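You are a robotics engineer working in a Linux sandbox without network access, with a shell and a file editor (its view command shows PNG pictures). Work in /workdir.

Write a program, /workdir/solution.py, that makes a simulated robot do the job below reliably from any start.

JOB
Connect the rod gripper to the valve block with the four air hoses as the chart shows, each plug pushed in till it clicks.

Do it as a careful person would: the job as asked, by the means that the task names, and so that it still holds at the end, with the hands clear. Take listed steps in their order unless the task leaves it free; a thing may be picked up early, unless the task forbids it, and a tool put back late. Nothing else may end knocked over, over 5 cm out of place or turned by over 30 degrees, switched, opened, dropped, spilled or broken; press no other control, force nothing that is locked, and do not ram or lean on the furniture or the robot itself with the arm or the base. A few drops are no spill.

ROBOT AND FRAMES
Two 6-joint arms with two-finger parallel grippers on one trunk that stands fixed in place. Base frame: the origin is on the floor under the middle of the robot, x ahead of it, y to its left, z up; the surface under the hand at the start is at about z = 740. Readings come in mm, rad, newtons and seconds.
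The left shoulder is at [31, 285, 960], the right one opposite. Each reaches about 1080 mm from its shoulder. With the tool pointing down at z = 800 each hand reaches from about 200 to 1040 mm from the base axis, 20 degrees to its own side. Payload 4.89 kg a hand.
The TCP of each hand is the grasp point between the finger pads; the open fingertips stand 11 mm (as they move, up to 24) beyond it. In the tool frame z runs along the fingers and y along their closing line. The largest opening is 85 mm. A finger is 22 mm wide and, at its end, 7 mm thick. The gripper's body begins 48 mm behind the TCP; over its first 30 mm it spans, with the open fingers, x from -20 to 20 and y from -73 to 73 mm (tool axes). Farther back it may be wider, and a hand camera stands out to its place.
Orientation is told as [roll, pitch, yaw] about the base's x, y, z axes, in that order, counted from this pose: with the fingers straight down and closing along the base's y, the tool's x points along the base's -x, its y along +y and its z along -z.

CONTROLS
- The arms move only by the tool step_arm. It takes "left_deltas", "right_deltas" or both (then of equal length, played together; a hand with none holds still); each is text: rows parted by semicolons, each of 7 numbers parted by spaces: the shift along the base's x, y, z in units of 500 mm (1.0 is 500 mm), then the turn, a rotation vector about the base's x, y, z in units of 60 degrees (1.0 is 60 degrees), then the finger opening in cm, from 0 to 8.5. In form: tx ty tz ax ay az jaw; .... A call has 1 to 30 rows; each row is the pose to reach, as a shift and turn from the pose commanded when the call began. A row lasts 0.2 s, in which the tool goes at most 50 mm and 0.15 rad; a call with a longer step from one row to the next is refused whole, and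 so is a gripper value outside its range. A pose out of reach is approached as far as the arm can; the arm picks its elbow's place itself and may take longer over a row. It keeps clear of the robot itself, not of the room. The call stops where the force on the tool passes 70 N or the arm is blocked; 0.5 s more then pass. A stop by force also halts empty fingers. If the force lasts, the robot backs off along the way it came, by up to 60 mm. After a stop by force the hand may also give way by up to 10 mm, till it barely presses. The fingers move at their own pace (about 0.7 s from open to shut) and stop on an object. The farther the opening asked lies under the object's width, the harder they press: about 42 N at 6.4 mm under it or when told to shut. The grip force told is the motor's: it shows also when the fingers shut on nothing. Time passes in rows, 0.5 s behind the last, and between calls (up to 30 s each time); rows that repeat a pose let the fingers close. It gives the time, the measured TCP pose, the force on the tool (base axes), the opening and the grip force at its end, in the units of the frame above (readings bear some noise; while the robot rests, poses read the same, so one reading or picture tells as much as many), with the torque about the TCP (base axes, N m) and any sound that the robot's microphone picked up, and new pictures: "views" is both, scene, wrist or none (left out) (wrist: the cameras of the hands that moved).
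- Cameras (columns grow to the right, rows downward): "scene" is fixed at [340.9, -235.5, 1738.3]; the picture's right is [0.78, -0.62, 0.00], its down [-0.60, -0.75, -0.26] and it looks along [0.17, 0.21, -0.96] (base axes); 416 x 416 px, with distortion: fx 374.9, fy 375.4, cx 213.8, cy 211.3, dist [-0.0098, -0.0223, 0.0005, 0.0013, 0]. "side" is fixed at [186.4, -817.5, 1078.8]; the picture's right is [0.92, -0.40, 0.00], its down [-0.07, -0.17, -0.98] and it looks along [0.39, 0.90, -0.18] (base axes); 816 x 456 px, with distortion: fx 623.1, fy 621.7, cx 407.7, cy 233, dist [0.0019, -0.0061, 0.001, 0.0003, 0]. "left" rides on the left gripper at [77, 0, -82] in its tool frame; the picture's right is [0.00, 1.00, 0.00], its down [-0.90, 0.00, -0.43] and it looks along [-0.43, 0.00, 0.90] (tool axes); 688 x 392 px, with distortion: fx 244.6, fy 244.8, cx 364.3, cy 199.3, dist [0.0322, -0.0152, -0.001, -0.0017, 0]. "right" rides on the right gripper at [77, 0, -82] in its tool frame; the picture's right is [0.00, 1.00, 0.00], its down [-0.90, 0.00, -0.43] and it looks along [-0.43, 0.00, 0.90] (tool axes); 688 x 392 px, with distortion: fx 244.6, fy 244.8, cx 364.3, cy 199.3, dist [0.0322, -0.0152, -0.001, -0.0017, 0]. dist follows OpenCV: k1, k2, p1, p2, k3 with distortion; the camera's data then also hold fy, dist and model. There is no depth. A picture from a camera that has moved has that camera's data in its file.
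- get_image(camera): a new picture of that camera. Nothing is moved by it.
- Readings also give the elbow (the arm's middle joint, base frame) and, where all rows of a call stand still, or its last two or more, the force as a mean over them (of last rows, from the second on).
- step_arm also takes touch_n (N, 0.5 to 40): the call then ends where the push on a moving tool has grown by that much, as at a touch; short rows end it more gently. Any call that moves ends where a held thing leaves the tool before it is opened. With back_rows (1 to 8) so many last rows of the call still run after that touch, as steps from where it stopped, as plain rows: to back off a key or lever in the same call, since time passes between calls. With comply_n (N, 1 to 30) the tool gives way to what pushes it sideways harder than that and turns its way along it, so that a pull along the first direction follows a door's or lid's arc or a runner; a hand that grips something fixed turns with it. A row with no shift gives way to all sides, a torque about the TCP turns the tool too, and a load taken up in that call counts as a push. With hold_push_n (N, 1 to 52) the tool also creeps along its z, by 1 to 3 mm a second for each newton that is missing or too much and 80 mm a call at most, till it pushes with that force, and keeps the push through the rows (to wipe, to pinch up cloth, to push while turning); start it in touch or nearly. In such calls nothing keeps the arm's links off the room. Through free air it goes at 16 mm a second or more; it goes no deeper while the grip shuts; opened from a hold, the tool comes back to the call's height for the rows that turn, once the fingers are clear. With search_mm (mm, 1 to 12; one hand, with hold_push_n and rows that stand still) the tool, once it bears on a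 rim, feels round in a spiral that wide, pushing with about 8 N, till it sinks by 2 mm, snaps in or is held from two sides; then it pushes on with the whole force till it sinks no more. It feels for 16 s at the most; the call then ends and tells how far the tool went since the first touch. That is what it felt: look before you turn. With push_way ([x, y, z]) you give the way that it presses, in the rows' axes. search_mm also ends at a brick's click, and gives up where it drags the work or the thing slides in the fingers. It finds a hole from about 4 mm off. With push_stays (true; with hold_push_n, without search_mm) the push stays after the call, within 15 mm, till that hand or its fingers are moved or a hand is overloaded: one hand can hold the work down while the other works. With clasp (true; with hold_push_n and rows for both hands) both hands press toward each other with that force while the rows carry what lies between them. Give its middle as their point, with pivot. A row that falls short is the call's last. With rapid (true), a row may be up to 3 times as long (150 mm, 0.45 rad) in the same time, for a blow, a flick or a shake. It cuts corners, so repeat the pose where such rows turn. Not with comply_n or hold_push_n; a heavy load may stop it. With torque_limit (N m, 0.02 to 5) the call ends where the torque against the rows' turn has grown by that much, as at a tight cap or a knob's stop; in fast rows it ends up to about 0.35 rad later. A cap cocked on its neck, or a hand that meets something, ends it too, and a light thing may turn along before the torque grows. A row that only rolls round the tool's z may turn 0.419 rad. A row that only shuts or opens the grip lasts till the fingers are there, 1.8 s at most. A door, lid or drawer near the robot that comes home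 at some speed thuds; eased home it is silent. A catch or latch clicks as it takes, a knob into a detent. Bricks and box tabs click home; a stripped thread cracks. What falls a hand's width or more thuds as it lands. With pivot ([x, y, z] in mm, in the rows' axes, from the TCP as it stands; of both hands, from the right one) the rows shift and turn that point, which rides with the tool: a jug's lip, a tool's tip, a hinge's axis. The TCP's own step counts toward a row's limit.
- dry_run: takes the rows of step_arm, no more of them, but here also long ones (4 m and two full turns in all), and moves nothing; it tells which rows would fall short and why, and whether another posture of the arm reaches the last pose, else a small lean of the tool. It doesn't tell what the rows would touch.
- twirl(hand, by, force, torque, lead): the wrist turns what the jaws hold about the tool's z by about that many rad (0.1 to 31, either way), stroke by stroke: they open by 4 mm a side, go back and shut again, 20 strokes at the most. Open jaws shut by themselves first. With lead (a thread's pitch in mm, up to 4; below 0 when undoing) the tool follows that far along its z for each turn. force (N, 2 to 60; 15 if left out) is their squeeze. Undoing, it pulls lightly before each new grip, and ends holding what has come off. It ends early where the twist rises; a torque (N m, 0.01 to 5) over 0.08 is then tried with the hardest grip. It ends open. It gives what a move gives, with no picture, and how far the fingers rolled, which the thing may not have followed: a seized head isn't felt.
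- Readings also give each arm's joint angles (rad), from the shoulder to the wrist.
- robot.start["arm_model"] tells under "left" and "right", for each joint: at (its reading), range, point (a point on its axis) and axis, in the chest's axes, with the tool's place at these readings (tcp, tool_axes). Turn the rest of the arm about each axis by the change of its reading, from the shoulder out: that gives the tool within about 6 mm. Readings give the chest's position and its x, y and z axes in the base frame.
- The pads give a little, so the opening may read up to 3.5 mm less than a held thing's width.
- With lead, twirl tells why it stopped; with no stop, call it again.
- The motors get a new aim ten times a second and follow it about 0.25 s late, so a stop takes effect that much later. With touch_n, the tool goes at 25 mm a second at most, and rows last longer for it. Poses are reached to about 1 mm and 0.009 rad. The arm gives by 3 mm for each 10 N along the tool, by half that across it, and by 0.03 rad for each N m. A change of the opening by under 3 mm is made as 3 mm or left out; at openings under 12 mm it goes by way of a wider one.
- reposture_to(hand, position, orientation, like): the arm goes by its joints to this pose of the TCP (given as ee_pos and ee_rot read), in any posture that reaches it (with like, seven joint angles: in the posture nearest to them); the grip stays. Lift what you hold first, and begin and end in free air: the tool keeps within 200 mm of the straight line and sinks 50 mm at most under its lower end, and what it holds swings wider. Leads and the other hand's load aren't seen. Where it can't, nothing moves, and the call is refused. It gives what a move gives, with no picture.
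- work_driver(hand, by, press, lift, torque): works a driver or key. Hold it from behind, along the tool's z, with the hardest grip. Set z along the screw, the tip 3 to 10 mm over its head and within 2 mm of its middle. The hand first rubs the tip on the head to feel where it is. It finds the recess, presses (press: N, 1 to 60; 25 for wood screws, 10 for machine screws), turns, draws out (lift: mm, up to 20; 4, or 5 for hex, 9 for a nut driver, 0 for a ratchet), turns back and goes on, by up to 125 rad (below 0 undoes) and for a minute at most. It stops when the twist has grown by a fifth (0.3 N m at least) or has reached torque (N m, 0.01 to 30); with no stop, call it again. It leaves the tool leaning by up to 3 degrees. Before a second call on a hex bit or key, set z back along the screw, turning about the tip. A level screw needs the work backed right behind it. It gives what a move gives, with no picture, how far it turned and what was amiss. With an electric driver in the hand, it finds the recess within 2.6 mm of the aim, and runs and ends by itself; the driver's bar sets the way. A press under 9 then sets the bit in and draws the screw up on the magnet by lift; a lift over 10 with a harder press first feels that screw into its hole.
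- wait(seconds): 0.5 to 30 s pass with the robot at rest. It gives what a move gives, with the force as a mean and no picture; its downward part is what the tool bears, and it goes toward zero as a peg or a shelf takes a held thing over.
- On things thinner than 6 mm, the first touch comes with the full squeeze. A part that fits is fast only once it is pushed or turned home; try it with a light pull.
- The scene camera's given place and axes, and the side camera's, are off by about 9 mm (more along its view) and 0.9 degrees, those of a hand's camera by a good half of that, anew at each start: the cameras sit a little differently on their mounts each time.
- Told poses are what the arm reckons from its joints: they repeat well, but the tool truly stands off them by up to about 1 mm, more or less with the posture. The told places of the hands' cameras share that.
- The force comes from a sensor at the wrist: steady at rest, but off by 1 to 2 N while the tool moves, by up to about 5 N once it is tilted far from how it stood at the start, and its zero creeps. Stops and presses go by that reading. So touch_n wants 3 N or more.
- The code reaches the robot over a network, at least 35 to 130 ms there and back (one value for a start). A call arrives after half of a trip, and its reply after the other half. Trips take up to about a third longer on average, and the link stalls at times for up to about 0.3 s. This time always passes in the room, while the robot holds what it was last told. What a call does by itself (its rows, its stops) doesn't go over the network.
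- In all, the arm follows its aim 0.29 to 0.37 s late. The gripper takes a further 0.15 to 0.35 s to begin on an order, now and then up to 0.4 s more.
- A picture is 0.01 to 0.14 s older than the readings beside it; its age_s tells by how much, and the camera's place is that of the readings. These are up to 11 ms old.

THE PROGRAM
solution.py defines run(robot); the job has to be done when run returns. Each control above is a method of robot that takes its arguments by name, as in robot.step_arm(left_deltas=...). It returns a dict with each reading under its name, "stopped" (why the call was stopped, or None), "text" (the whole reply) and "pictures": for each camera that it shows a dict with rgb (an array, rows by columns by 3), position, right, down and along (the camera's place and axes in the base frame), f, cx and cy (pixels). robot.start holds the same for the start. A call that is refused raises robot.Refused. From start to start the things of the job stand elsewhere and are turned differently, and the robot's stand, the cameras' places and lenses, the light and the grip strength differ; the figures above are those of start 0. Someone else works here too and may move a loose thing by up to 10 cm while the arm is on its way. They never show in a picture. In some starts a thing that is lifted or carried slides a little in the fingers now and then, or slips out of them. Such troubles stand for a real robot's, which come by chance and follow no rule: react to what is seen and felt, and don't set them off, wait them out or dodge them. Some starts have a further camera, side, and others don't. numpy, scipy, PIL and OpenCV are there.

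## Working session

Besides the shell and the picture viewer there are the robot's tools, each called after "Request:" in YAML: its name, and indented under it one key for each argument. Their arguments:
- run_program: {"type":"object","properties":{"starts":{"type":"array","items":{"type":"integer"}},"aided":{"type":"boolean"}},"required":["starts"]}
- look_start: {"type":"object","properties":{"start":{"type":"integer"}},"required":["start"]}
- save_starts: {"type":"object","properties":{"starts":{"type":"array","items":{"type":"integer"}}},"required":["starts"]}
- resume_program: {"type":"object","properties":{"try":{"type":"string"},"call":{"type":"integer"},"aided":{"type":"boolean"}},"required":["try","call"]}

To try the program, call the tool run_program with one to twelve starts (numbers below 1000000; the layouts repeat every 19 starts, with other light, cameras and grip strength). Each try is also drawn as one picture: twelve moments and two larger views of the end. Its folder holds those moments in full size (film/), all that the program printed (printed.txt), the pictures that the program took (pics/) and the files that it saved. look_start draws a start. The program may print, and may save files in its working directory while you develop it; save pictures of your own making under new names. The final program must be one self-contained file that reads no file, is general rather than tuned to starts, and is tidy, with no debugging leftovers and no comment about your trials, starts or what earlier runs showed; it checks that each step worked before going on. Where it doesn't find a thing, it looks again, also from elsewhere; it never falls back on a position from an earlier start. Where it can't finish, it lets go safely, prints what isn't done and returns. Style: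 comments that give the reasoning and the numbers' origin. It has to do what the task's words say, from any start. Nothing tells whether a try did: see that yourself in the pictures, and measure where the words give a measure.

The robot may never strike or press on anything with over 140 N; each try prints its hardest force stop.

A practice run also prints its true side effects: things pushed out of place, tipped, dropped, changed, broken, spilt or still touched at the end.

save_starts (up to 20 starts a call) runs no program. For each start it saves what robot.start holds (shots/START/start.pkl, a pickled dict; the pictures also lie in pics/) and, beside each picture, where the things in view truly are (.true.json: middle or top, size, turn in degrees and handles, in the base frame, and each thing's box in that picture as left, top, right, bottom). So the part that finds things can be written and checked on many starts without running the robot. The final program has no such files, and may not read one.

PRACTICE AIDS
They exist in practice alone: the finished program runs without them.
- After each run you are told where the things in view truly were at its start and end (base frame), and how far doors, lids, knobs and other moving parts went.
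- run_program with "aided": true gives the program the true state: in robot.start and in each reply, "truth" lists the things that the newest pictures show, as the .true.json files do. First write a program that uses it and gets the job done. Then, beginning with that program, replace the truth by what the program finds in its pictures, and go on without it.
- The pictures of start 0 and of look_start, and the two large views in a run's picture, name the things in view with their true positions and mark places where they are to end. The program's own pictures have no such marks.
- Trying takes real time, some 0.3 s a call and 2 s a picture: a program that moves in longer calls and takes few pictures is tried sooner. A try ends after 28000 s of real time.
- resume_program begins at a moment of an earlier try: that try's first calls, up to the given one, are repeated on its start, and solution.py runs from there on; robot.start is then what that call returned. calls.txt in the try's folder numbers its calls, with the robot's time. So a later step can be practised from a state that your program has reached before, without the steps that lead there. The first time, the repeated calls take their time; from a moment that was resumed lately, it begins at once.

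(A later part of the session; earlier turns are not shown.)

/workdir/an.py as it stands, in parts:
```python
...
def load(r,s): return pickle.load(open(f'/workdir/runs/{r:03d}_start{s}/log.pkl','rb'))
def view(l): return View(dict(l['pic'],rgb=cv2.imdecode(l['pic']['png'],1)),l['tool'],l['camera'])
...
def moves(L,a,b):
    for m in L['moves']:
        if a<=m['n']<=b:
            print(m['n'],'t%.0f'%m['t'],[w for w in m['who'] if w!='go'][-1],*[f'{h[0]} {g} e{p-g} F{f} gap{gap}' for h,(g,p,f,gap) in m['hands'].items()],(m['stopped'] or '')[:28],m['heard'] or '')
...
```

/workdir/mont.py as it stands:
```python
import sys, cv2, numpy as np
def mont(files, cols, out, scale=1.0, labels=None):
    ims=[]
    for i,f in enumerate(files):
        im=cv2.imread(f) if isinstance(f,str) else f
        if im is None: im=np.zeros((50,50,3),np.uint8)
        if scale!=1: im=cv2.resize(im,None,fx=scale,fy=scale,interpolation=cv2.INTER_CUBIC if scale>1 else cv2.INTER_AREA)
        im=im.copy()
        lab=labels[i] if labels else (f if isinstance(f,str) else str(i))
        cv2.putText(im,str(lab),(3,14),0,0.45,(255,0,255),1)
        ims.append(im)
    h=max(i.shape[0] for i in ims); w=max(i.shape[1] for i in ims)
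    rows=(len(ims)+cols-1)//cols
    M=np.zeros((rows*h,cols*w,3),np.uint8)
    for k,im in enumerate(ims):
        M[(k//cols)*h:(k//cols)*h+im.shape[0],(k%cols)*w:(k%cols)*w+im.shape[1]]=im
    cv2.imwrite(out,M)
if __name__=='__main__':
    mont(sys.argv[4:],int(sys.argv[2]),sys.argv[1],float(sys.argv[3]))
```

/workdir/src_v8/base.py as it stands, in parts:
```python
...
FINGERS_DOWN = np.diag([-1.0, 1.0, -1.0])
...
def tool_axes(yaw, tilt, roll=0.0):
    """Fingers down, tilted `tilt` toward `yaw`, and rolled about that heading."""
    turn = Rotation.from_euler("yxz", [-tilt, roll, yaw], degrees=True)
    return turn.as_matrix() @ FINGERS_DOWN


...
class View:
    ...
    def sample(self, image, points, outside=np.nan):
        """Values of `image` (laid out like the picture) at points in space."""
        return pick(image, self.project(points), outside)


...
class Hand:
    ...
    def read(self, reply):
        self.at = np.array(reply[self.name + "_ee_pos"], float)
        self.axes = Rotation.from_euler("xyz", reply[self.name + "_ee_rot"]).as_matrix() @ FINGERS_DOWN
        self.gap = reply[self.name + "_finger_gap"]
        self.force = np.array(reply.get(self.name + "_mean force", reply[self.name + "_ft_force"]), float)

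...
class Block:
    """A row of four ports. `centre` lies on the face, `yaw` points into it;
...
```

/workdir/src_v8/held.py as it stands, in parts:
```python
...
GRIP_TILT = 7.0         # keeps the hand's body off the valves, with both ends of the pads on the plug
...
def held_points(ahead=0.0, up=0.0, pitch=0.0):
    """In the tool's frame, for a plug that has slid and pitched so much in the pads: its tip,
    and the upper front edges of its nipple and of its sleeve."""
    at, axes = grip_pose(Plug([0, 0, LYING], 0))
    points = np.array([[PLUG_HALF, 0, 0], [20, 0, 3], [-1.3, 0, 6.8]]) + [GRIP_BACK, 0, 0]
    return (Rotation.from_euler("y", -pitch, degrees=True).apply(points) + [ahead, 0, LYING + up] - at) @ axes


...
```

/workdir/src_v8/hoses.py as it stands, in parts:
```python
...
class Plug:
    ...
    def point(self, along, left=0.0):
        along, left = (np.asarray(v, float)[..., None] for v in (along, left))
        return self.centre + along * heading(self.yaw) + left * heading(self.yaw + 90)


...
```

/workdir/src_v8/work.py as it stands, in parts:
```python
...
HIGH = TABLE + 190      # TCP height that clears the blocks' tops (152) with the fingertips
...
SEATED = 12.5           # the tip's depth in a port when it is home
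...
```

```bash
cd /workdir && tail -8 runs/024_start111/calls.txt; cat src/held.py src/shapes.py; python3 - <<'E'
exec(open('an.py').read())
L=load(24,111)
np.set_printoptions(precision=3)
print(L['views'][-1]['blocks']); moves(L,324,335)
print([ (l['n'],l['cam']) for l in L['views'][-3:]])
E
```

```text
322 584.4 s step_arm
323 586.2 s step_arm
324 587.7 s step_arm
325 588.8 s step_arm
326 590.5 s step_arm
327 590.5 s get_image
328 590.7 s get_image
329 592.7 s step_arm


# ------------------------------------------------------------ the plug in hand
GRIP_TILT = 7.0         # keeps the hand's body off the valves, with both ends of the pads on the plug
TIP_DROP = 25.2         # the fingertips' lowest edge under the TCP at that tilt


def grip_pose(spot):
    """The hand's pose with the fingertips on the table and `spot` (a place and heading) between the pads."""
    axes = tool_axes(spot.yaw, GRIP_TILT)
    return np.array([*(spot.centre - (TIP_DROP - PLUG_RADIUS) * axes[:, 2])[:2], TABLE + TIP_DROP]), axes


def held_points(ahead=0.0, up=0.0, pitch=0.0):
    """In the tool's frame, for a plug that has slid and pitched so much in the pads: its tip,
    and the upper front edges of its nipple and of its sleeve."""
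    at, axes = grip_pose(Plug([0, 0, LYING], 0))
    points = np.array([[PLUG_HALF, 0, 0], [20, 0, 3], [-1.3, 0, 6.8]]) + [GRIP_BACK, 0, 0]
    return (Rotation.from_euler("y", -pitch, degrees=True).apply(points) + [ahead, 0, LYING + up] - at) @ axes


def held_edges(view, port):
    """The heights on the face at which the camera sees those two edges of a plug held just before
    a `port`: the nipple's against the dark hole, the sleeve's against the bright collar.
    None if the plug hides the hole."""
    heights, across = np.arange(9, -30, -0.2), np.arange(-8, 8.1, 0.2)
    face = view.sample(view.rgb, port.point(0, across, heights[:, None]), 0)
    # The nipple mirrors the room in stripes, of which one is always bright.
    line = face[:, abs(across) < 1.6].mean(2).max(1)
    # Between the hole (radius 4) and the brass ring (7.5) the face shows.
    field = np.median(face[abs(heights - 1) < 3][:, abs(abs(across) - 5.85) < 0.65].mean(2))
    darkest = np.where(abs(heights - 1.3) < 2.3, line, np.inf).argmin()
    if line[darkest] > 0.6 * field:
        return None
    nipple = heights[darkest + np.argmax(line[darkest:] > 0.6 * line[darkest] + 0.4 * field)]
    # Every sleeve is dark in at least one channel.
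    fall = ndimage.gaussian_filter1d(face[:, abs(across) < 2.5].min(2).mean(1), 2.5, order=1)
    return nipple, heights[np.where(abs(nipple - heights - 12) < 10, fall, np.inf).argmin()]


def held_lie(view, port, edges):
    """The (ahead, up, pitch) of the held plug that explain these edges. They are seen to 0.4 mm;
    a grasp leaves about 1.5 and 0.8 mm, and a sliding plug pitches by some 10 degrees."""
    eye = port.local(view.at)
    def misfit(lie):
        rays = port.local(view.from_tool(held_points(*lie)[1:])) - eye
        # A plug that lay nose down rested on its collar, which raised its sleeve by 0.3 for each degree.
        unlikely = (lie + [0, 0.3 * min(lie[2], 0), 0]) / [1.5, 0.8, 10]
        return [*(eye[2] - eye[0] * rays[:, 2] / rays[:, 0] - edges) / 0.4, *unlikely]
    return optimize.least_squares(misfit, np.zeros(3)).x


# ------------------------------------------------------- what stands in the way
def gripper_solids(at, axes, gap):
    """Convex parts of a hand: each finger with its links, and the body with the camera.
    Sizes are from the job sheet; the fingertips advance from 11 to 24 as they shut."""
    tip = 24.3 - 13.3 * (gap / 85) ** 3
    parts = []
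    for side in (-1, 1):
        pad = box([-11.5, 11.5], [gap / 2 - 0.5, gap / 2 + 8], [tip, tip - 38])
        links = np.vstack([box([-11.5, 11.5], [gap / 2, gap / 2 + 14], [tip - 18]),
                           box([-20, 20], [gap / 2 - 8, gap / 2 + 32], [tip - 46]), box([-20, 20], [5, 75], [-62])])
        parts += [pad * [1, side, 1], links * [1, side, 1]]
    parts.append(np.vstack([box([-20, 20], [-75, 75], [-48]), box([-55, 55], [-75, 75], [-85, -220])]))
    parts.append(box([55, 105], [-35, 35], [-65, -130]))
    return [at + part @ axes.T for part in parts]


# Boxes of a block as (inward, half width, height over the table), triangulated
# from the hand cameras: its base plate, its body, and the valves or jaws on top.
BLOCK_BOXES = [((-7, 92), 96, 9), ((-3, 85), 79, 84), ((20, 85), 79, 152)]


# As (inward, left, up) from midway between the blocks' ports, and measured in the hand cameras:
# the table top, and the room in which the chart stands, which is as colourful as the hoses.
TABLE_TOP = box([-372, 300], [-645, 645], [-PORT_HEIGHT])
CHART_BOX = box([105, 350], [-330, 330], [-PORT_HEIGHT, 340])


def block_solids(block):
    return [block.point(*box(inward, [-half, half], np.array([0, height]) - PORT_HEIGHT).T)
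            for inward, half, height in BLOCK_BOXES]


def touches(boxes, at, axes, gap, margin=3.0):
    """Whether a hand in this pose would come within `margin` of a box (corner points, nearly square to the base)."""
    points = np.vstack([(share * part[:, None] + (1 - share) * part).reshape(-1, 3)
                        for part in gripper_solids(at, axes, gap) for share in (0.15, 0.3, 0.5)])
    return any(((points > corners.min(0) - margin) & (points < corners.max(0) + margin)).all(1).any()
               for corners in boxes)
[(array([564.921, 111.705, 785.631]), 0.004302697666352304), (array([ 564.91 , -112.089,  785.617]), 0.07173449981258213)]
324 t588 let_go r [532.2   -55.407 850.4  ] e[-0.1   -0.093 -0.2  ] F[-0.7 -1.5 -0.3] gap24.8  
325 t589 rise r [532.2   -55.407 930.   ] e[-0.2   -0.193  0.1  ] F[-0.5 -1.5  0.1] gap24.8  
326 t590 check_ports l [600.332 107.785 930.   ] e[-1.232  0.815 -1.8  ] F[-0.23  0.06  0.24] gap24.4 r [ 598.83  -112.852  930.   ] e[-0.63  -0.248  0.3  ] F[-1.42 -1.62  0.18] gap24.4  
329 t593 stand_clear l [ 394.77   219.695 1025.624] e[-0.07   1.105 -2.124] F[ 0.  -0.1 -0.9] gap24.4 r [ 395.062 -220.305 1025.624] e[ 0.238 -0.395 -0.524] F[-0.5 -1.4  0. ] gap24.4  
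[(319, 'right'), (327, 'left'), (328, 'right')]
```

```bash
cd /workdir && cat src/hoses.py src/calib.py src/chart.py
```

```text
# ------------------------------------------------------- hoses and their plugs
# A plug, along its axis from its middle (measured in the hand cameras): taper from
# -21, coloured sleeve from -16 to -1, metal collar to 9, nipple to 21.
PLUG_RADIUS = 7.0
PLUG_HALF = 21.0
GRIP_BACK = 11.5        # the pads' middle behind the plug's: 8 mm are left to the block when it is home
HOSE_LENGTH = 466.0     # between the plugs
STRIDE = 6.0            # between the points of a traced hose
LYING = TABLE + PLUG_RADIUS
COLOURS = ("red", "yellow", "blue", "black")
CLEAR_FIT = 0.72        # free plugs fit to 0.75 and better, bends and crossings to 0.7 at most


class Plug:
    def __init__(self, centre, yaw, score=0.0):
        self.centre, self.yaw, self.score = np.array(centre, float), (float(yaw) + 180) % 360 - 180, score

    def point(self, along, left=0.0):
        along, left = (np.asarray(v, float)[..., None] for v in (along, left))
        return self.centre + along * heading(self.yaw) + left * heading(self.yaw + 90)


def sleeve_of(plug, left=0.0):
    return Plug(plug.point(-GRIP_BACK, left), plug.yaw)


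def box(xs, ys, zs):
    return np.array(list(itertools.product(xs, ys, zs)), float)


def colour_masks(rgb, background):
    """Each hose colour's share (0 to 1) in each pixel. The hoses' channel contrasts are
    about 0.45, and 0.18 where half a pixel is table. Black has at most half of the table's
    light, and shadows have two thirds at least."""
    r, g, b = np.moveaxis(rgb, -1, 0)
    def share(more, less):
        return np.clip(((more - less) / (more + less + 0.15) - 0.07) / 0.22, 0, 1)
    yellow, blue = share(g, b), share(b, r)
    red = share(r, g) * (1 - yellow)
    black = np.clip((0.64 - rgb.max(-1) / background) / 0.16, 0, 1) * (1 - np.max([red, yellow, blue], 0))
    return dict(red=red, yellow=yellow, blue=blue, black=black)


class Map:
    """A view laid out on the level of lying plugs, a pixel to the mm, and split by hose colour.
    What the `solids` cover or lies outside the `field` (all given by corner points) is marked as hidden."""

    def __init__(self, view, field, solids, centre, half, level=LYING):
        self.eye, self.level, self.origin = view.at, level, np.round(centre[:2]) - half
        steps = np.arange(2 * half + 1)
        grid = np.stack(np.broadcast_arrays(self.origin[0] + steps[:, None], self.origin[1] + steps, level), -1)
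        rgb = view.sample(view.rgb, grid)
        hidden = np.ones(grid.shape[:2], np.uint8)
        self.paint(hidden, field, 0)
        hidden[np.isnan(rgb[..., 0])] = 1
        for solid in solids:
            if solid[:, 2].min() < self.eye[2] - 10:
                self.paint(hidden, np.minimum(solid, [np.inf, np.inf, self.eye[2] - 10]), 1)
        self.rgb = rgb = cv2.GaussianBlur(np.nan_to_num(rgb), (0, 0), 0.6)
        self.hidden = cv2.dilate(hidden, np.ones((5, 5))).astype(np.float32)
        # Closing over 41 mm wipes out even two plugs side by side and leaves the table's own shading.
        light = cv2.GaussianBlur(rgb.mean(2), (0, 0), 1.5) * (1 - self.hidden)
        background = cv2.morphologyEx(light, cv2.MORPH_CLOSE, np.ones((41, 41))) + 1e-3
        self.masks = {name: mask * (1 - self.hidden) for name, mask in colour_masks(rgb, background).items()}
        self.masks["black"] *= background > 0.4
        self.any = np.minimum(sum(self.masks.values()), 1)

    def pixels(self, points):
        way = np.asarray(points) - self.eye
        onto = self.eye[:2] + way[..., :2] * (self.level - self.eye[2]) / way[..., 2:]
        return (onto - self.origin)[..., ::-1]

    def paint(self, image, corners, value):
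        cv2.fillConvexPoly(image, cv2.convexHull(np.round(self.pixels(corners)).astype(np.int32)), value)

    def value(self, image, points, outside=0.0):
        return pick(image, self.pixels(points), outside)

    def unknown(self, colour):
        """Where a hose of that colour could be without being seen."""
        return np.minimum(self.hidden + self.any - self.masks[colour], 1).clip(0)

    def plugs(self):
        return {colour: find_plugs(self, colour) for colour in COLOURS}

    def taken(self, colours=COLOURS):
        """Where these hoses lie, with their plugs' metal ends, which no colour shows."""
        taken = (sum(self.masks[colour] for colour in colours) > 0.6).astype(np.float32)
        for plug in itertools.chain(*(self.plugs[colour] for colour in colours)):
            if plug.score > CLEAR_FIT:
                for reach, half in ((9, 6.5), (PLUG_HALF, 3)):
                    self.paint(taken, plug.point(*box([0, reach], [-half, half], [0]).T[:2]), 1)
        return taken

    def free(self):
        return clearance(self.taken() + self.hidden)


def plug_probes():
    """Rows of (along, across, radius there, coloured or not, weight) about a plug's outline."""
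    parts = [([-15, -11, -7, -2.2], [-5.5, -2, 2, 5.5], 7, 1, 3.0),     # sleeve
             ([-18.5], [-4.4, 4.4], 5.8, 1, 0.5),                       # taper
             ([-24, -28, -32], [-1.2, 1.2], 3, 1, 1.0),                 # hose
             ([0.2, 2.5, 6], [-4.5, -1.5, 1.5, 4.5], 7, 0, 2.5),        # collar
             ([-14, -10, -6, -2], [-8.2, 8.2], 0, 0, 1.0),              # beside the sleeve
             ([-20.5], [-7.2, 7.2], 0, 0, 0.5),                         # beside the taper
             ([-24.5, -28], [-5.3, 5.3], 0, 0, 1.5)]                    # beside the hose
    rows = np.array([(u, v, r, on, weight / len(us) / len(vs))
                     for us, vs, r, on, weight in parts for u in us for v in vs])
    return rows / [1, 1, 1, 1, rows[:, 4].sum()]


PROBES = plug_probes()


def plug_likeness(ground, colour, unknown, centres, axes):
    """How well plugs at these middles and axes would explain the map: 1 at best."""
    along, across, radius, coloured, weight = PROBES.T
    sideways = np.cross(axes, ground.eye - centres)
    sideways /= np.linalg.norm(sideways, axis=-1, keepdims=True)
    facing = np.cross(sideways, axes)
    bulge = np.sqrt(np.maximum(radius ** 2 - across ** 2, 0))
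    points = centres[:, None] + sum(part[:, None] * way[:, None]
                                    for part, way in ((along, axes), (across, sideways), (bulge, facing)))
    seen, doubt = np.moveaxis(ground.value(np.dstack([ground.masks[colour], unknown]), points), -1, 0)
    wrong = abs(seen - coloured) * (1 - doubt) + doubt * (0.15 + 0.35 * coloured)
    # Most probes also fit a bare hose, which can't fill the sleeve, or a sleeve
    # taken crosswise, which has no hose behind it.
    sleeve, hose = (1 - wrong[:, (radius == r) & (coloured == 1)].mean(1) for r in (7, 3))
    return (1 - wrong @ weight) * sleeve * (0.5 + 0.5 * hose)


def fit_plug(ground, colour, unknown, plug, rounds):
    """The best fit near `plug`; `rounds` lists (reach in mm, reach in degrees) of ever finer searches."""
    for reach, turn in rounds:
        shifts = np.linspace(-reach, reach, 7)
        trials = box(shifts, shifts, np.linspace(-turn, turn, max(7, int(turn / 5) + 1)))
        centres, yaws = plug.centre + trials * [1, 1, 0], np.radians(plug.yaw + trials[:, 2])
        scores = plug_likeness(ground, colour, unknown, centres, np.column_stack([np.cos(yaws), np.sin(yaws), 0 * yaws]))
        # Averaging the near-best steadies the result against the pixel grain.
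        share = np.exp((scores - scores.max()) / 0.004) * (abs(trials[:, 2] - trials[scores.argmax(), 2]) < 25)
        shift = share @ trials / share.sum()
        plug = Plug(plug.centre + shift * [1, 1, 0], plug.yaw + shift[2], scores.max())
    return plug


def find_plugs(ground, colour):
    """The plugs of that colour in the map, the clearest first."""
    unknown = ground.unknown(colour)
    disc = cv2.getStructuringElement(cv2.MORPH_ELLIPSE, (13, 13)).astype(np.float32)
    full = cv2.filter2D(ground.masks[colour], -1, disc / disc.sum())
    found = []
    for _ in range(14):
        i, j = np.unravel_index(full.argmax(), full.shape)
        if full[i, j] < 0.68:       # a hose alone fills 0.55 of the disc
            break
        cv2.circle(full, (int(j), int(i)), 11, 0, -1)
        sleeve = np.array([*(ground.origin + [i, j]), ground.level])
        trials = box([-3, 0, 3], [-3, 0, 3], np.arange(0, 360, 10))
        axes = np.array([heading(yaw) for yaw in trials[:, 2]])
        centres = sleeve + trials * [1, 1, 0] + 9 * axes
        best = plug_likeness(ground, colour, unknown, centres, axes).argmax()
        plug = fit_plug(ground, colour, unknown, Plug(centres[best], trials[best, 2]), [(3, 12), (1.2, 4)])
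        # Where two ends cross, they look like a plug the other way round; but its hose breaks off.
        if plug.score > 0.45 and broken_off(ground, colour, follow(ground, colour, plug, 80))[-1]:
            plug.score *= 0.7
        found.append(plug)
    return distinct([plug for plug in found if plug.score > 0.45])


def distinct(plugs, apart=11):
    """Without repeats: two real plugs are at least their width (14) apart."""
    kept = []
    for plug in sorted(plugs, key=lambda p: -p.score):
        if all(np.linalg.norm(plug.point(-9) - other.point(-9)) > apart for other in kept):
            kept.append(plug)
    return kept


def follow(ground, colour, plug, length):
    """The likeliest way of the hose from a plug backward, as rows of (x, y, z, heading toward the plug).
    Many paths are grown at once; the one that stays on the colour with the least bending wins."""
    worth = cv2.GaussianBlur(ground.masks[colour] + 0.5 * ground.unknown(colour), (0, 0), 1.5)
    bends = np.arange(-24, 25, 4)
    paths = np.array([[[*plug.point(-PLUG_HALF)[:2], TABLE + 3, plug.yaw]]])
    scores = np.zeros(1)
    for _ in range(int(length / STRIDE)):
        yaws = (paths[:, -1, 3, None] + bends).ravel()
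        paths = np.repeat(paths, len(bends), 0)
        ends = paths[:, -1, :3] - STRIDE * np.column_stack([np.cos(np.radians(yaws)), np.sin(np.radians(yaws)), 0 * yaws])
        scores = (scores[:, None] - (bends / 30) ** 2).ravel() + ground.value(worth, ends, 0.5)
        order = np.argsort(-scores)
        cells = np.round(np.column_stack([ends[:, :2] / 2, yaws / 8]))[order]
        keep = order[np.sort(np.unique(cells, axis=0, return_index=True)[1])[:60]]
        paths = np.concatenate([paths[keep], np.column_stack([ends, yaws])[keep, None]], 1)
        scores = scores[keep]
    return paths[0]


def broken_off(ground, colour, path):
    """For each point of a path whether it is lost by then: a hose runs on under other things, but not over bare table."""
    return np.cumsum(ground.value(ground.masks[colour] + ground.unknown(colour), path[:, :3], 1) < 0.3) > 2


def examine(ground, colour, plug):
    """Note with a plug where it was seen from, the room for the fingers, its hose as far as it
    shows (`hose`), and which other hoses lie on that, how far from the plug (`covers`)."""
    plug.eye, plug.slots = ground.eye, finger_slots(ground, sleeve_of(plug), PLUG_RADIUS)
    path = follow(ground, colour, plug, HOSE_LENGTH / 2 + 30)
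    shown = (ground.value(ground.masks[colour], path[:, :3]) > 0.4) & ~broken_off(ground, colour, path)
    plug.hose = path[:np.flatnonzero(shown).max(initial=0) + 1]
    corners = np.vstack([plug.point(-2), plug.hose[:, :3]])
    lengths = np.arange(-18, STRIDE * (len(plug.hose) - 1), 1.5)
    knots = [-19, *STRIDE * np.arange(len(plug.hose))]
    line = np.column_stack([np.interp(lengths, knots, coordinate) for coordinate in corners.T])
    gaps = ground.value(ground.masks[colour], line) < 0.3
    under = {other: lengths[gaps & (ground.value(ground.masks[other], line) > 0.6)] for other in COLOURS}
    # A hose across covers four of these points; a single one is only a dark seam.
    plug.covers = [(other, length) for other in COLOURS if len(under[other]) > 1 for length in under[other]]
    return plug


def clearance(taken):
    """Each pixel's distance from the edge of what is taken; specks under 3 mm don't count."""
    solid = cv2.morphologyEx((taken > 0.5).astype(np.uint8), cv2.MORPH_OPEN, np.ones((3, 3)))
    return cv2.distanceTransform(1 - solid, cv2.DIST_L2, 5) - 0.5


def finger_slots(ground, spot, radius):
    """Where the fingers (22 by 7) best come down beside a round thing at `spot`:
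    (the play that leaves them, how far the hand is left of the spot, the opening)."""
    # Under 6 mm from the thing, so that no second hose fits in between.
    inner = np.arange(radius + 1.5, radius + 5.6, 0.5)
    along = np.linspace(-8.5, 8.5, 9)[:, None]
    plays = [ground.value(ground.free, spot.point(along, side * (inner + 3.5))).min(0) - 3.5 for side in (1, -1)]
    left, right = (inner[np.minimum(play, 3).argmax()] for play in plays)
    return min(play.max() for play in plays), (left - right) / 2, left + right


# ------------------------------------------------- the hand cameras' true poses
def pad_outline(gap):
    """Points on the outline of the open finger pads (tool frame), and points just
    outside of them. Pads are 22 wide and end 11 beyond the TCP; their corners are round."""
    on, off = [], []
    for side in (-1, 1):
        y = side * gap / 2
        for x in np.linspace(-5, 6, 6):             # the tip's edge
            on.append((x, y, 11)), off.append((x, y, 12))
        for z in np.linspace(-20, 4, 9):            # the edge away from the camera
            on.append((-11, y, z)), off.append((-12, y, z))
        for out in (0, 1, 2, 3):                    # across the round corner near the camera
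            on.append((10, y + side * out, 9.1)), off.append((10, y + side * out, 10.1))
    return np.array(on, float), np.array(off, float)


def pad_normals(view, on, off):
    """Pixels of the outline's points and the outline's outward normals there."""
    pixels = view.project(view.from_tool(on))
    along = np.cross(off - on, np.where(on[:, :1] == 10, [1, 0, 0], [0, 1, 0]))
    tangent = view.project(view.from_tool(on + along)) - pixels
    normal = tangent[:, ::-1] * [1, -1] / np.linalg.norm(tangent, axis=1, keepdims=True)
    outward = np.sum(normal * (view.project(view.from_tool(off)) - pixels), 1, keepdims=True)
    return pixels, normal * np.sign(outward)


def silhouette(views):
    """The fingers stay dark from picture to picture while their background changes."""
    return np.minimum(np.max([v.rgb.mean(2) for v in views], 0), 0.9)


def roughly_mounted(camera, views, gap):
    """The camera shifted (by up to 20 mm) till the pads' outline fits its pictures."""
    view, image = views[-1], silhouette(views)
    view.mount(camera)
    on, off = pad_outline(gap)
    normal = pad_normals(view, on, off)[1]
    shift = np.zeros(3)
    for half, cell, reach in ((20, 1.25, 2.5), (1.5, 0.25, 1.2)):
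        shifts = shift + np.array(list(itertools.product(np.arange(-half, half + 0.01, cell), repeat=3)))
        pixels = view.project(view.from_tool(on - shifts[:, None]))
        step = pick(image, pixels + reach * normal, 0) - pick(image, pixels - reach * normal, 1)
        shift = shifts[step.mean(1).argmax()]
    return camera[0] + shift, camera[1]


def pad_edges(views, gap):
    """The pads' outline as seen: (tool-frame points, pixels, normals)."""
    on, off = pad_outline(gap)
    pixels, normal = pad_normals(views[-1], on, off)
    offsets = np.arange(-5, 5.01, 0.25)
    profile = pick(silhouette(views), pixels[:, None] + offsets[:, None] * normal[:, None], 0)
    slope = ndimage.gaussian_filter1d(profile, 3, axis=1, order=1, mode="nearest")
    best = slope[:, 1:-1].argmax(1) + 1
    found = np.array([offsets[k] + 0.25 * peak(row[k - 1:k + 2]) for row, k in zip(slope, best)])
    return on, pixels + found[:, None] * normal, normal


def calibrate(camera, views, block, gap):
    """The camera's pose on the tool and the block's pose, from views of the block.

    The ports, seen from several places, fix how the camera is turned; the pads'
    outline fixes where it sits. Returns (camera, block), or None if too few ports showed."""
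    def unpack(x):
        return (camera[0] + x[:3], camera[1] @ Rotation.from_rotvec(x[3:6], degrees=True).as_matrix()), \
            Block(x[6:9], x[9])

    def misfit(x):
        mounted, moved = unpack(x)
        for view in views:
            view.mount(mounted)
        ports = np.concatenate([view.project(moved.port(k)) - pixel for view, k, pixel in seen])
        pads = np.sum((views[-1].project(views[-1].from_tool(on)) - edge) * normal, 1)
        # Spreads: 0.3 px for what is seen, 0.6 degrees for the mount (job sheet).
        return np.concatenate([ports / 0.3, pads / 0.3, x[3:6] / 0.6])

    x = np.concatenate([np.zeros(6), block.centre, [block.yaw]])
    for view in views:
        view.mount(camera)
    for reach in (12, 3):
        seen = [(view, k, port_pixel(view, unpack(x)[1], k, reach)) for view in views for k in range(4)]
        seen = [entry for entry in seen if entry[2] is not None]
        if len(seen) < 8 or len({k for _, k, _ in seen}) < 4:
            return None
        on, edge, normal = pad_edges(views, gap)
        x = optimize.least_squares(misfit, x, loss="soft_l1").x
        error = np.median(abs(misfit(x))) * 0.3
    return unpack(x) if error < 0.6 else None


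# ------------------------------------------------------------------- the chart
def glyph(patch, cell):
    """The mark in the middle of a grey patch, stretched to a fixed box so that
    narrow and wide type compare alike; zero mean and unit length. None if there is none."""
    paper, ink = np.percentile(patch, 75), np.percentile(patch, 2)
    dark = (paper - patch) / max(paper - ink, 0.1)
    count, labels, stats, middles = cv2.connectedComponentsWithStats((dark > 0.5).astype(np.uint8))
    # Rings and edges around the mark run off the patch; specks are under 10 square mm.
    inside = [k for k in range(1, count) if stats[k, :2].min() > 0 and stats[k, 4] * cell ** 2 > 10
              and (stats[k, :2] + stats[k, 2:4] < patch.shape[::-1]).all()]
    if not inside:
        return None
    x, y, width, height = stats[max(inside, key=lambda k: stats[k, 4]), :4]
    mark = cv2.resize(dark[y:y + height, x:x + width].clip(0, 1), (12, 16), interpolation=cv2.INTER_AREA)
    mark = cv2.GaussianBlur(mark, (0, 0), 0.7).ravel()
    return (mark - mark.mean()) / max(np.linalg.norm(mark - mark.mean()), 1e-6)


def port_labels(views, block):
    """The marks over a block's ports (18 to 32 mm above them), averaged over the views; or None."""
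    cell = 0.25
    left, up = np.meshgrid(np.arange(13, -13, -cell), np.arange(36, 13, -cell))
    labels = []
    for index in range(4):
        patches = [view.sample(view.rgb, block.port(index) - block.centre + block.point(0, left, up)) for view in views]
        marks = [glyph(patch.mean(2), cell) for patch in patches if not np.isnan(patch).any()]
        marks = [mark for mark in marks if mark is not None]
        if not marks:
            return None
        labels.append(np.median(marks, axis=0))
    return np.array(labels)


def chart_marks(view, middle):
    """The marks at the left and right end of each colour's bar, as an array by end and colour; or None.
    The chart stands about 185 behind the ports and leans back by 30 degrees; laying the
    picture out on that plane only has to make the bars roughly level."""
    def sheet(across, down):
        return middle.point(185 - 0.5 * down, -across, 170 - 0.87 * down)
    across, down = np.meshgrid(np.arange(-350.0, 350), np.arange(-150.0, 130))
    rgb = np.nan_to_num(view.sample(view.rgb, sheet(across, down)), nan=1)
    masks = colour_masks(rgb, cv2.morphologyEx(rgb.mean(2), cv2.MORPH_CLOSE, np.ones((31, 31))))
    marks = []
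    for colour in COLOURS:
        # Bars are about 230 by 11; opening takes off the lettering and the rings.
        mask = cv2.morphologyEx((masks[colour] > 0.5).astype(np.uint8), cv2.MORPH_OPEN, np.ones((5, 15)))
        count, labels, stats, _ = cv2.connectedComponentsWithStats(mask)
        bars = [k for k in range(1, count) if 170 < stats[k, 2] < 300 and stats[k, 4] < 20 * stats[k, 2]]
        if len(bars) != 1:
            return None
        xs, ys = across[labels == bars[0]], down[labels == bars[0]]
        line = np.polyfit(xs, ys, 1)
        cell = 0.5
        u, v = np.meshgrid(*[np.arange(-21, 21, cell)] * 2)
        for x in (xs.min() - 22, xs.max() + 22):     # the rings are 44 across
            patch = view.sample(view.rgb, sheet(x + u, np.polyval(line, x + u) + v))
            marks.append(None if np.isnan(patch).any() else glyph(patch.mean(2), cell))
    if any(mark is None for mark in marks):
        return None
    return np.reshape(marks, (len(COLOURS), 2, -1)).swapaxes(0, 1)


def match_marks(marks, labels):
    """For each colour the port on the left and on the right block whose label its bar shows; None if in doubt."""
    orders = np.array(list(itertools.permutations(range(4))))
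    def fits(column, block):
        return (marks[column] @ labels[block].T)[range(4), orders].sum(1)
    sums = max(([fits(0, 0), fits(1, 1)], [fits(1, 0), fits(0, 1)]), key=lambda two: np.max(two, 1).sum())
    margins = -np.diff(np.sort(sums)[:, ::-1][:, :2])
    # A clear reading leads the next best order by 0.3 and more.
    if margins.min() < 0.15:
        return None
    return dict(zip(COLOURS, orders[np.argmax(sums, 1)].T.tolist()))
```

```bash
cd /workdir && cat > src/exp7.py <<'E'


def run(robot):
    state = dict(robot.start)
    def pose(name):
        return (np.array(state[name + "_ee_pos"], float), Rotation.from_euler("xyz", state[name + "_ee_rot"]).as_matrix() @ FINGERS_DOWN)
    aim = list(pose("right"))
    def go(at, axes, jaw, step=30, rest=0, **kw):
        at = np.array(at, float)
        n = min(30 - rest, max(int(np.linalg.norm(at - aim[0]) / step) + 1, int(Rotation.from_matrix(axes @ aim[1].T).magnitude() / 0.14) + 1))
        sh = (at - aim[0]) / 500; tu = Rotation.from_matrix(axes @ aim[1].T).as_rotvec(degrees=True) / 60
        rows = ";".join(" ".join("%.5f" % v for v in (*sh * p, *tu * p, jaw / 10)) for p in [k / n for k in range(1, n + 1)] + [1.0] * rest)
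        r = robot.step_arm(right_deltas=rows, **kw); state.update(r)
        aim[:] = pose("right") if r["stopped"] else (at, axes)
        return r
    def tell(tag, r, port):
        T = [t for t in robot.get_image(camera="right").get("truth") or [] if "plug" in t["name"]]
        t = min(T, key=lambda t: np.linalg.norm(np.array(t["centre"]) - port.centre)) if T else {}
        print(tag, np.round(r["right_ee_pos"], 1), np.round(r.get("right_mean force", r["right_ft_force"]), 1), r["right_finger_gap"], r.get("heard"), (r["stopped"] or "")[:20], t.get("centre"), t.get("tilt"))
    block = Block([564.91, -112.089, 785.617], 0.07)
    tip = held_points()[0]; axes = tool_axes(block.yaw, GRIP_TILT)
    for index, d0 in ((3, SEATED - 1.6), (2, SEATED)):
        port = Block(block.port(index), block.yaw)
        def at(d, up=0): return port.point(d, 0, up) - axes @ tip
        go([*at(d0)[:2], HIGH], axes, 24)
        go(at(d0, 25), axes, 24, rest=2)
        tell("down", go(at(d0), axes, 24, step=3, touch_n=8), port)
        tell("shut", go(at(d0), axes, 0, rest=4), port)
        for d in (1, 2, 3, 5, 7, 10):
            tell("push %d" % d, go(at(d0 + d), axes, 0, step=2, rest=2), port)
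        for d in (0, -1, -2, -3, -4, -5, -6, -7, -8, -10):
            tell("pull %d" % d, go(at(SEATED + d), axes, 0, step=2, rest=2), port)
        for d in (-6, -4, -3, -2, -1, 0, 1, 2, 3, 4, 5, 7, 10):
            tell("in %d" % d, go(at(SEATED + d), axes, 0, step=2, rest=2), port)
        go(pose("right")[0], axes, 0)
        go(pose("right")[0], axes, 25, rest=3)
        tell("up", go([*aim[0][:2], HIGH], axes, 25), port)
E
cat src/base.py src/calib.py src/hoses.py src/chart.py src/shapes.py src/held.py src/work.py src/exp7.py > solution.py && python3 -m py_compile solution.py
```

```text
(no output)
```

Request:
resume_program:
  try: "024_start111"
  call: 329
  aided: true

```text
start 111: the program ran to its end; ended at 700 s after 136 calls; force stops 0; side effects: none; picture: runs/025_start111/film.png
truly, at the start (base frame, mm): blue air hose middle [357.0, -19.0, 743.0]; blue hose plug middle [492.0, -18.0, 747.0], turned -99.0 degrees; blue hose plug middle [486.0, -59.0, 747.0], turned -99.0 degrees; yellow air hose middle [441.0, 214.0, 746.0]; yellow hose plug middle [566.0, 259.0, 747.0], turned -79.0 degrees; yellow hose plug middle [574.0, 241.0, 747.0], turned -71.0 degrees; red air hose middle [359.0, 131.0, 745.0]; red hose plug middle [487.0, 123.0, 747.0], turned -107.0 degrees; red hose plug middle [492.0, 91.0, 747.0], turned -96.0 degrees; black air hose middle [382.0, -219.0, 743.0]; black hose plug middle [517.0, -223.0, 747.0], turned -101.0 degrees; black hose plug middle [510.0, -265.0, 747.0], turned -101.0 degrees; hose chart middle [807.0, -10.0, 928.0], turned -93.0 degrees
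truly, at the end (base frame, mm): blue air hose middle [446.0, 20.0, 763.0]; blue hose plug middle [557.0, 169.0, 786.0], turned -89.0 degrees; blue hose plug middle [557.0, -131.0, 786.0], turned -90.0 degrees; yellow air hose middle [429.0, 41.0, 767.0]; yellow hose plug middle [557.0, 131.0, 785.0], turned -89.0 degrees; yellow hose plug middle [557.0, -55.0, 786.0], turned -90.0 degrees; red air hose middle [438.0, -35.0, 773.0]; red hose plug middle [556.0, 92.0, 786.0], turned -88.0 degrees; red hose plug middle [557.0, -169.0, 786.0], turned -90.0 degrees; black air hose middle [427.0, -18.0, 763.0]; black hose plug middle [557.0, 55.0, 786.0], turned -90.0 degrees; black hose plug middle [557.0, -93.0, 786.0], turned -90.0 degrees; hose chart middle [807.0, -10.0, 928.0], turned -93.0 degrees
0.6] 14.1 None  [557.0, -131.0, 786.0] 91
push 2 [ 542.6 -131.   804.4] [-5.4 -2.4  1.6] 14.1 None  [557.0, -131.0, 786.0] 91
push 3 [ 542.6 -131.   804.5] [-9.2 -3.   2.5] 14.1 None  [557.0, -131.0, 786.0] 90
push 5 [ 542.7 -130.9  804.6] [-12.9  -3.5   3.5] 14.1 None  [557.0, -131.0, 786.0] 90
push 7 [ 542.9 -131.   804.7] [-18.7  -2.7   4.9] 14.1 None  [557.0, -131.0, 786.0] 90
push 10 [ 543.1 -131.   804.7] [-27.6  -4.1   6.2] 14.1 None  [557.0, -131.0, 786.0] 90
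pull 0 [ 542.6 -131.1  804.2] [-1.8 -1.6  0.6] 14.1 None  [557.0, -131.0, 786.0] 91
pull -1 [ 542.5 -131.1  804.1] [ 2.7 -1.2  0.6] 14.1 None  [557.0, -131.0, 786.0] 91
pull -2 [ 542.5 -131.   804. ] [ 4.9 -2.5  0.6] 14.1 None  [557.0, -131.0, 786.0] 91
pull -3 [ 542.2 -131.   803.9] [ 8.5 -2.1  0.6] 14.1 None  [557.0, -131.0, 786.0] 92
pull -4 [ 542.2 -131.   804. ] [ 8.6 -2.2  0.7] 14.1 None  [557.0, -131.0, 786.0] 92
pull -5 [ 540.7 -131.1  803.8] [ 9.2 -1.9  0.1] 14.1 None  [555.0, -131.0, 786.0] 92
pull -6 [ 539.2 -130.9  803.9] [ 9.2 -1.4  0.2] 14.1 None  [554.0, -131.0, 786.0] 91
pull -7 [ 538.9 -130.9  803.8] [ 9.4 -2.4  0.2] 14.1 None  [554.0, -131.0, 786.0] 92
pull -8 [ 534.7 -130.9  804.1] [ 1.9 -2.3  0.6] 14.1 None  [549.0, -131.0, 786.0] 91
pull -10 [ 531.7 -130.8  803.9] [-2.5 -3.3  0.3] 14.1 pop  [546.0, -131.0, 786.0] 91
in -6 [ 534.2 -130.8  804.3] [-7.4 -3.4  1.4] 14.1 None  [548.0, -131.0, 786.0] 91
in -4 [ 536.4 -130.7  804.2] [-6.9 -3.6  1.1] 14.1 None  [551.0, -131.0, 786.0] 91
in -3 [ 536.7 -130.7  804.2] [-9.1 -3.4  1.4] 14.1 None  [551.0, -131.0, 786.0] 91
in -2 [ 536.9 -130.7  804.3] [-9.7 -3.5  1.5] 14.1 None  [551.0, -131.0, 786.0] 91
in -1 [ 537.4 -130.6  804.2] [-12.7  -4.3   2.2] 14.1 None  [552.0, -131.0, 786.0] 91
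in 0 [ 537.5 -130.6  804.2] [-13.8  -4.4   2.4] 14.1 None  [552.0, -131.0, 786.0] 91
in 1 [ 538.1 -130.6  804.3] [-17.   -5.    3.1] 14.1 None  [552.0, -131.0, 786.0] 91
in 2 [ 538.3 -130.6  804.3] [-18.   -5.1   3.4] 14.1 None  [553.0, -131.0, 786.0] 91
in 3 [ 538.6 -130.7  804.3] [-19.6  -3.8   3.6] 14.1 None  [553.0, -131.0, 786.0] 91
in 4 [ 542.7 -130.8  804.2] [-12.7  -3.3   2. ] 14.1 snap  [557.0, -131.0, 786.0] 91
in 5 [ 542.7 -130.8  804.2] [-14.1  -4.1   2.6] 14.1 None  [557.0, -131.0, 786.0] 91
in 7 [ 542.9 -130.8  804.3] [-19.9  -3.3   4.1] 14.1 None  [557.0, -131.0, 786.0] 91
in 10 [ 543.  -130.8  804.5] [-29.   -4.8   5.5] 14.1 None  [557.0, -131.0, 786.0] 90
up [ 541.7 -130.6  930.8] [-1.4 -1.1  0.2] 25.5 None  [557.0, -131.0, 786.0] 91
```

```bash
cd /workdir && head -34 runs/025_start111/printed.txt
```

```text
down [ 540.9 -168.6  804.8] [-0.5 -0.9  0.5] 24.4 None  [555.0, -169.0, 786.0] 90
shut [ 540.8 -168.9  804.7] [-0.7 -1.7  0.3] 14.1 None  [555.0, -169.0, 786.0] 90
push 1 [ 540.8 -168.9  804.8] [-4.5 -2.1  1.2] 14.1 None  [555.0, -169.0, 786.0] 90
push 2 [ 540.8 -168.9  804.8] [-4.6 -2.1  1.3] 14.1 None  [555.0, -169.0, 786.0] 90
push 3 [ 540.9 -169.   804.9] [-8.4 -2.6  2.3] 14.1 None  [555.0, -169.0, 786.0] 90
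push 5 [ 542.4 -168.9  804.9] [-10.3  -3.3   4. ] 14.1 None  [557.0, -169.0, 786.0] 90
push 7 [ 542.7 -168.9  805.1] [-16.3  -4.2   4. ] 13.7 None  [557.0, -169.0, 786.0] 90
push 10 [ 542.8 -169.2  804.8] [-25.   -5.4   4.9] 13.7 None  [557.0, -169.0, 786.0] 90
pull 0 [ 542.4 -169.3  804.3] [-0.6 -1.5  0. ] 13.7 None  [557.0, -169.0, 786.0] 91
pull -1 [ 542.3 -168.9  804.3] [ 1.8 -2.8 -0. ] 13.7 None  [557.0, -169.0, 786.0] 91
pull -2 [ 542.2 -168.9  804.2] [ 5.8 -2.4  0. ] 13.7 None  [557.0, -169.0, 786.0] 92
pull -3 [ 542.1 -169.   804.2] [ 7.7 -0.7 -0. ] 13.7 None  [557.0, -169.0, 786.0] 92
pull -4 [ 541.9 -168.9  804.1] [ 9.8 -1.7 -0. ] 13.7 None  [557.0, -169.0, 786.0] 92
pull -5 [ 540.5 -169.2  804.2] [ 9.7 -1.7 -0.2] 13.7 None  [555.0, -169.0, 785.0] 92
pull -6 [ 540.5 -169.2  804.2] [ 9.5 -1.9 -0.2] 13.7 None  [555.0, -169.0, 785.0] 92
pull -7 [ 538.5 -168.9  803.8] [ 9.7 -1.8  0.1] 13.7 None  [553.0, -169.0, 785.0] 92
pull -8 [ 534.9 -168.9  804.1] [ 3.2 -2.4  0.7] 13.7 None  [549.0, -169.0, 785.0] 92
pull -10 [ 531.8 -168.9  804.2] [-1.5 -3.   1.1] 13.7 pop  [546.0, -169.0, 785.0] 91
in -6 [ 533.5 -169.   804.2] [-8.3 -3.7  1.7] 13.7 None  [548.0, -169.0, 785.0] 91
in -4 [ 536.2 -169.1  804.1] [-6.8 -3.6  1.4] 13.7 None  [551.0, -169.0, 786.0] 91
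in -3 [ 536.7 -169.2  804.1] [-9.2 -3.3  1.8] 13.7 None  [551.0, -169.0, 786.0] 91
in -2 [ 537.  -169.1  804.5] [-11.9  -3.6   2.6] 13.7 None  [552.0, -169.0, 786.0] 91
in -1 [ 537.2 -169.1  804.5] [-12.9  -3.6   2.8] 13.7 None  [552.0, -169.0, 786.0] 91
in 0 [ 537.5 -169.3  804.6] [-14.5  -2.3   3.2] 13.7 None  [552.0, -169.0, 786.0] 91
in 1 [ 537.8 -169.   804.3] [-16.4  -3.7   3.8] 13.7 None  [552.0, -169.0, 786.0] 91
in 2 [ 538.2 -169.1  804.3] [-18.2  -2.5   4.2] 13.7 None  [553.0, -169.0, 786.0] 91
in 3 [ 538.6 -168.9  804.5] [-20.3  -4.2   4.8] 13.7 None  [553.0, -169.0, 786.0] 91
in 4 [ 542.6 -169.   804.2] [-12.4  -2.4   2.5] 13.7 snap  [557.0, -169.0, 786.0] 91
in 5 [ 542.6 -169.   804.2] [-13.3  -3.3   2.9] 13.7 None  [557.0, -169.0, 786.0] 91
in 7 [ 542.8 -168.9  804.4] [-22.   -4.6   4.8] 13.7 None  [557.0, -169.0, 786.0] 91
in 10 [ 543.  -169.   804.5] [-28.5  -3.8   5.9] 13.7 None  [557.0, -169.0, 786.0] 90
up [ 541.9 -168.3  930.7] [-1.2 -1.1 -0.1] 25.5 None  [557.0, -169.0, 786.0] 91
down [ 542.6 -130.9  804.3] [-1.1 -1.5  0.3] 25.5 None  [557.0, -131.0, 786.0] 91
shut [ 542.5 -131.   804.3] [-1.2 -1.8  0.6] 14.1 None  [557.0, -131.0, 786.0] 91
```

```bash
cd /workdir && cat > q13.py <<'E'
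from an import *
import collections
G=collections.defaultdict(list)
for d in sorted(glob.glob('runs/02[2-4]_start*')):
    r=int(d[5:8]); s=int(d.split('start')[1])
    for n in open(d+'/notes.txt').read().splitlines():
        w=n.split()
        if len(w)>3 and w[2]=='port' and w[5]=='True':
            G[r,s,int(w[0]),w[4]].append((float(w[7]),float(w[6]),w[3]))
res=[]
for k,v in G.items():
    m=np.median([x[0] for x in v]+[0.3])
    res+=[(round(x[0]-m,2),x[0],x[1],x[2],k,len(v)) for x in v]
res.sort()
for r in res[:14]+res[-4:]: print(r)
print(np.std([r[0] for r in res if r[2]>0.8]),np.std([r[1] for r in res if r[2]>0.8]))
print('low',[r for r in res if r[2]<0.86])
ims=[];labs=[]
for r,s,n in((23,52,381),(23,52,461),(24,111,328),(22,1,390),(22,18,327),(23,23,380)):
    l=at(load(r,s),n); v=view(l); B=Block(*l['blocks'][l['cam']=='right'])
    a,b=np.meshgrid(np.arange(15,-85,-0.25),np.arange(80,-80,-0.25),indexing='ij')
    ims.append(np.ascontiguousarray(np.clip(np.nan_to_num(v.sample(v.rgb,B.point(a,b,0)))*170,0,255).astype(np.uint8)[...,::-1])); labs.append(f'{s} {n}')
mont(ims,2,'v/a.png',1,labs)
E
python3 q13.py
```

```text
(np.float64(-1.9), -1.62, 0.97, 'red', (24, 111, 328, 'right'), 4)
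(np.float64(-1.34), -1.65, 0.62, 'red', (23, 52, 381, 'left'), 3)
(np.float64(-1.32), -1.0, 0.92, 'black', (22, 1, 390, 'left'), 4)
(np.float64(-0.97), -0.75, 0.96, 'blue', (22, 4, 481, 'left'), 2)
(np.float64(-0.95), -0.65, 0.96, 'red', (23, 52, 462, 'right'), 4)
(np.float64(-0.8), -0.48, 0.92, 'red', (22, 3, 295, 'left'), 4)
(np.float64(-0.71), -0.4, 0.98, 'blue', (23, 21, 263, 'left'), 4)
(np.float64(-0.69), -0.09, 0.97, 'blue', (24, 107, 242, 'left'), 4)
(np.float64(-0.64), -0.92, 0.88, 'black', (22, 18, 327, 'left'), 3)
(np.float64(-0.64), -0.34, 0.94, 'red', (22, 3, 296, 'right'), 4)
(np.float64(-0.64), -0.07, 0.97, 'red', (23, 26, 260, 'right'), 4)
(np.float64(-0.57), -0.27, 0.7, 'black', (23, 52, 462, 'right'), 4)
(np.float64(-0.56), 0.29, 0.92, 'red', (23, 21, 264, 'right'), 4)
(np.float64(-0.55), -0.83, 0.94, 'blue', (22, 18, 327, 'left'), 3)
(np.float64(0.57), 1.11, 0.95, 'yellow', (22, 12, 245, 'left'), 4)
(np.float64(0.62), 0.51, 0.96, 'yellow', (22, 18, 380, 'left'), 3)
(np.float64(0.71), 1.42, 0.98, 'blue', (24, 107, 243, 'right'), 4)
(np.float64(3.76), 3.65, 0.78, 'red', (23, 52, 461, 'left'), 4)
0.27173444291813115 0.4589166196720757
low [(np.float64(-1.34), -1.65, 0.62, 'red', (23, 52, 381, 'left'), 3), (np.float64(-0.57), -0.27, 0.7, 'black', (23, 52, 462, 'right'), 4), (np.float64(-0.46), -0.02, 0.67, 'black', (22, 18, 328, 'right'), 3), (np.float64(-0.17), -0.28, 0.53, 'yellow', (23, 52, 461, 'left'), 4), (np.float64(-0.11), 0.12, 0.85, 'black', (24, 109, 258, 'right'), 4), (np.float64(3.76), 3.65, 0.78, 'red', (23, 52, 461, 'left'), 4)]
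```

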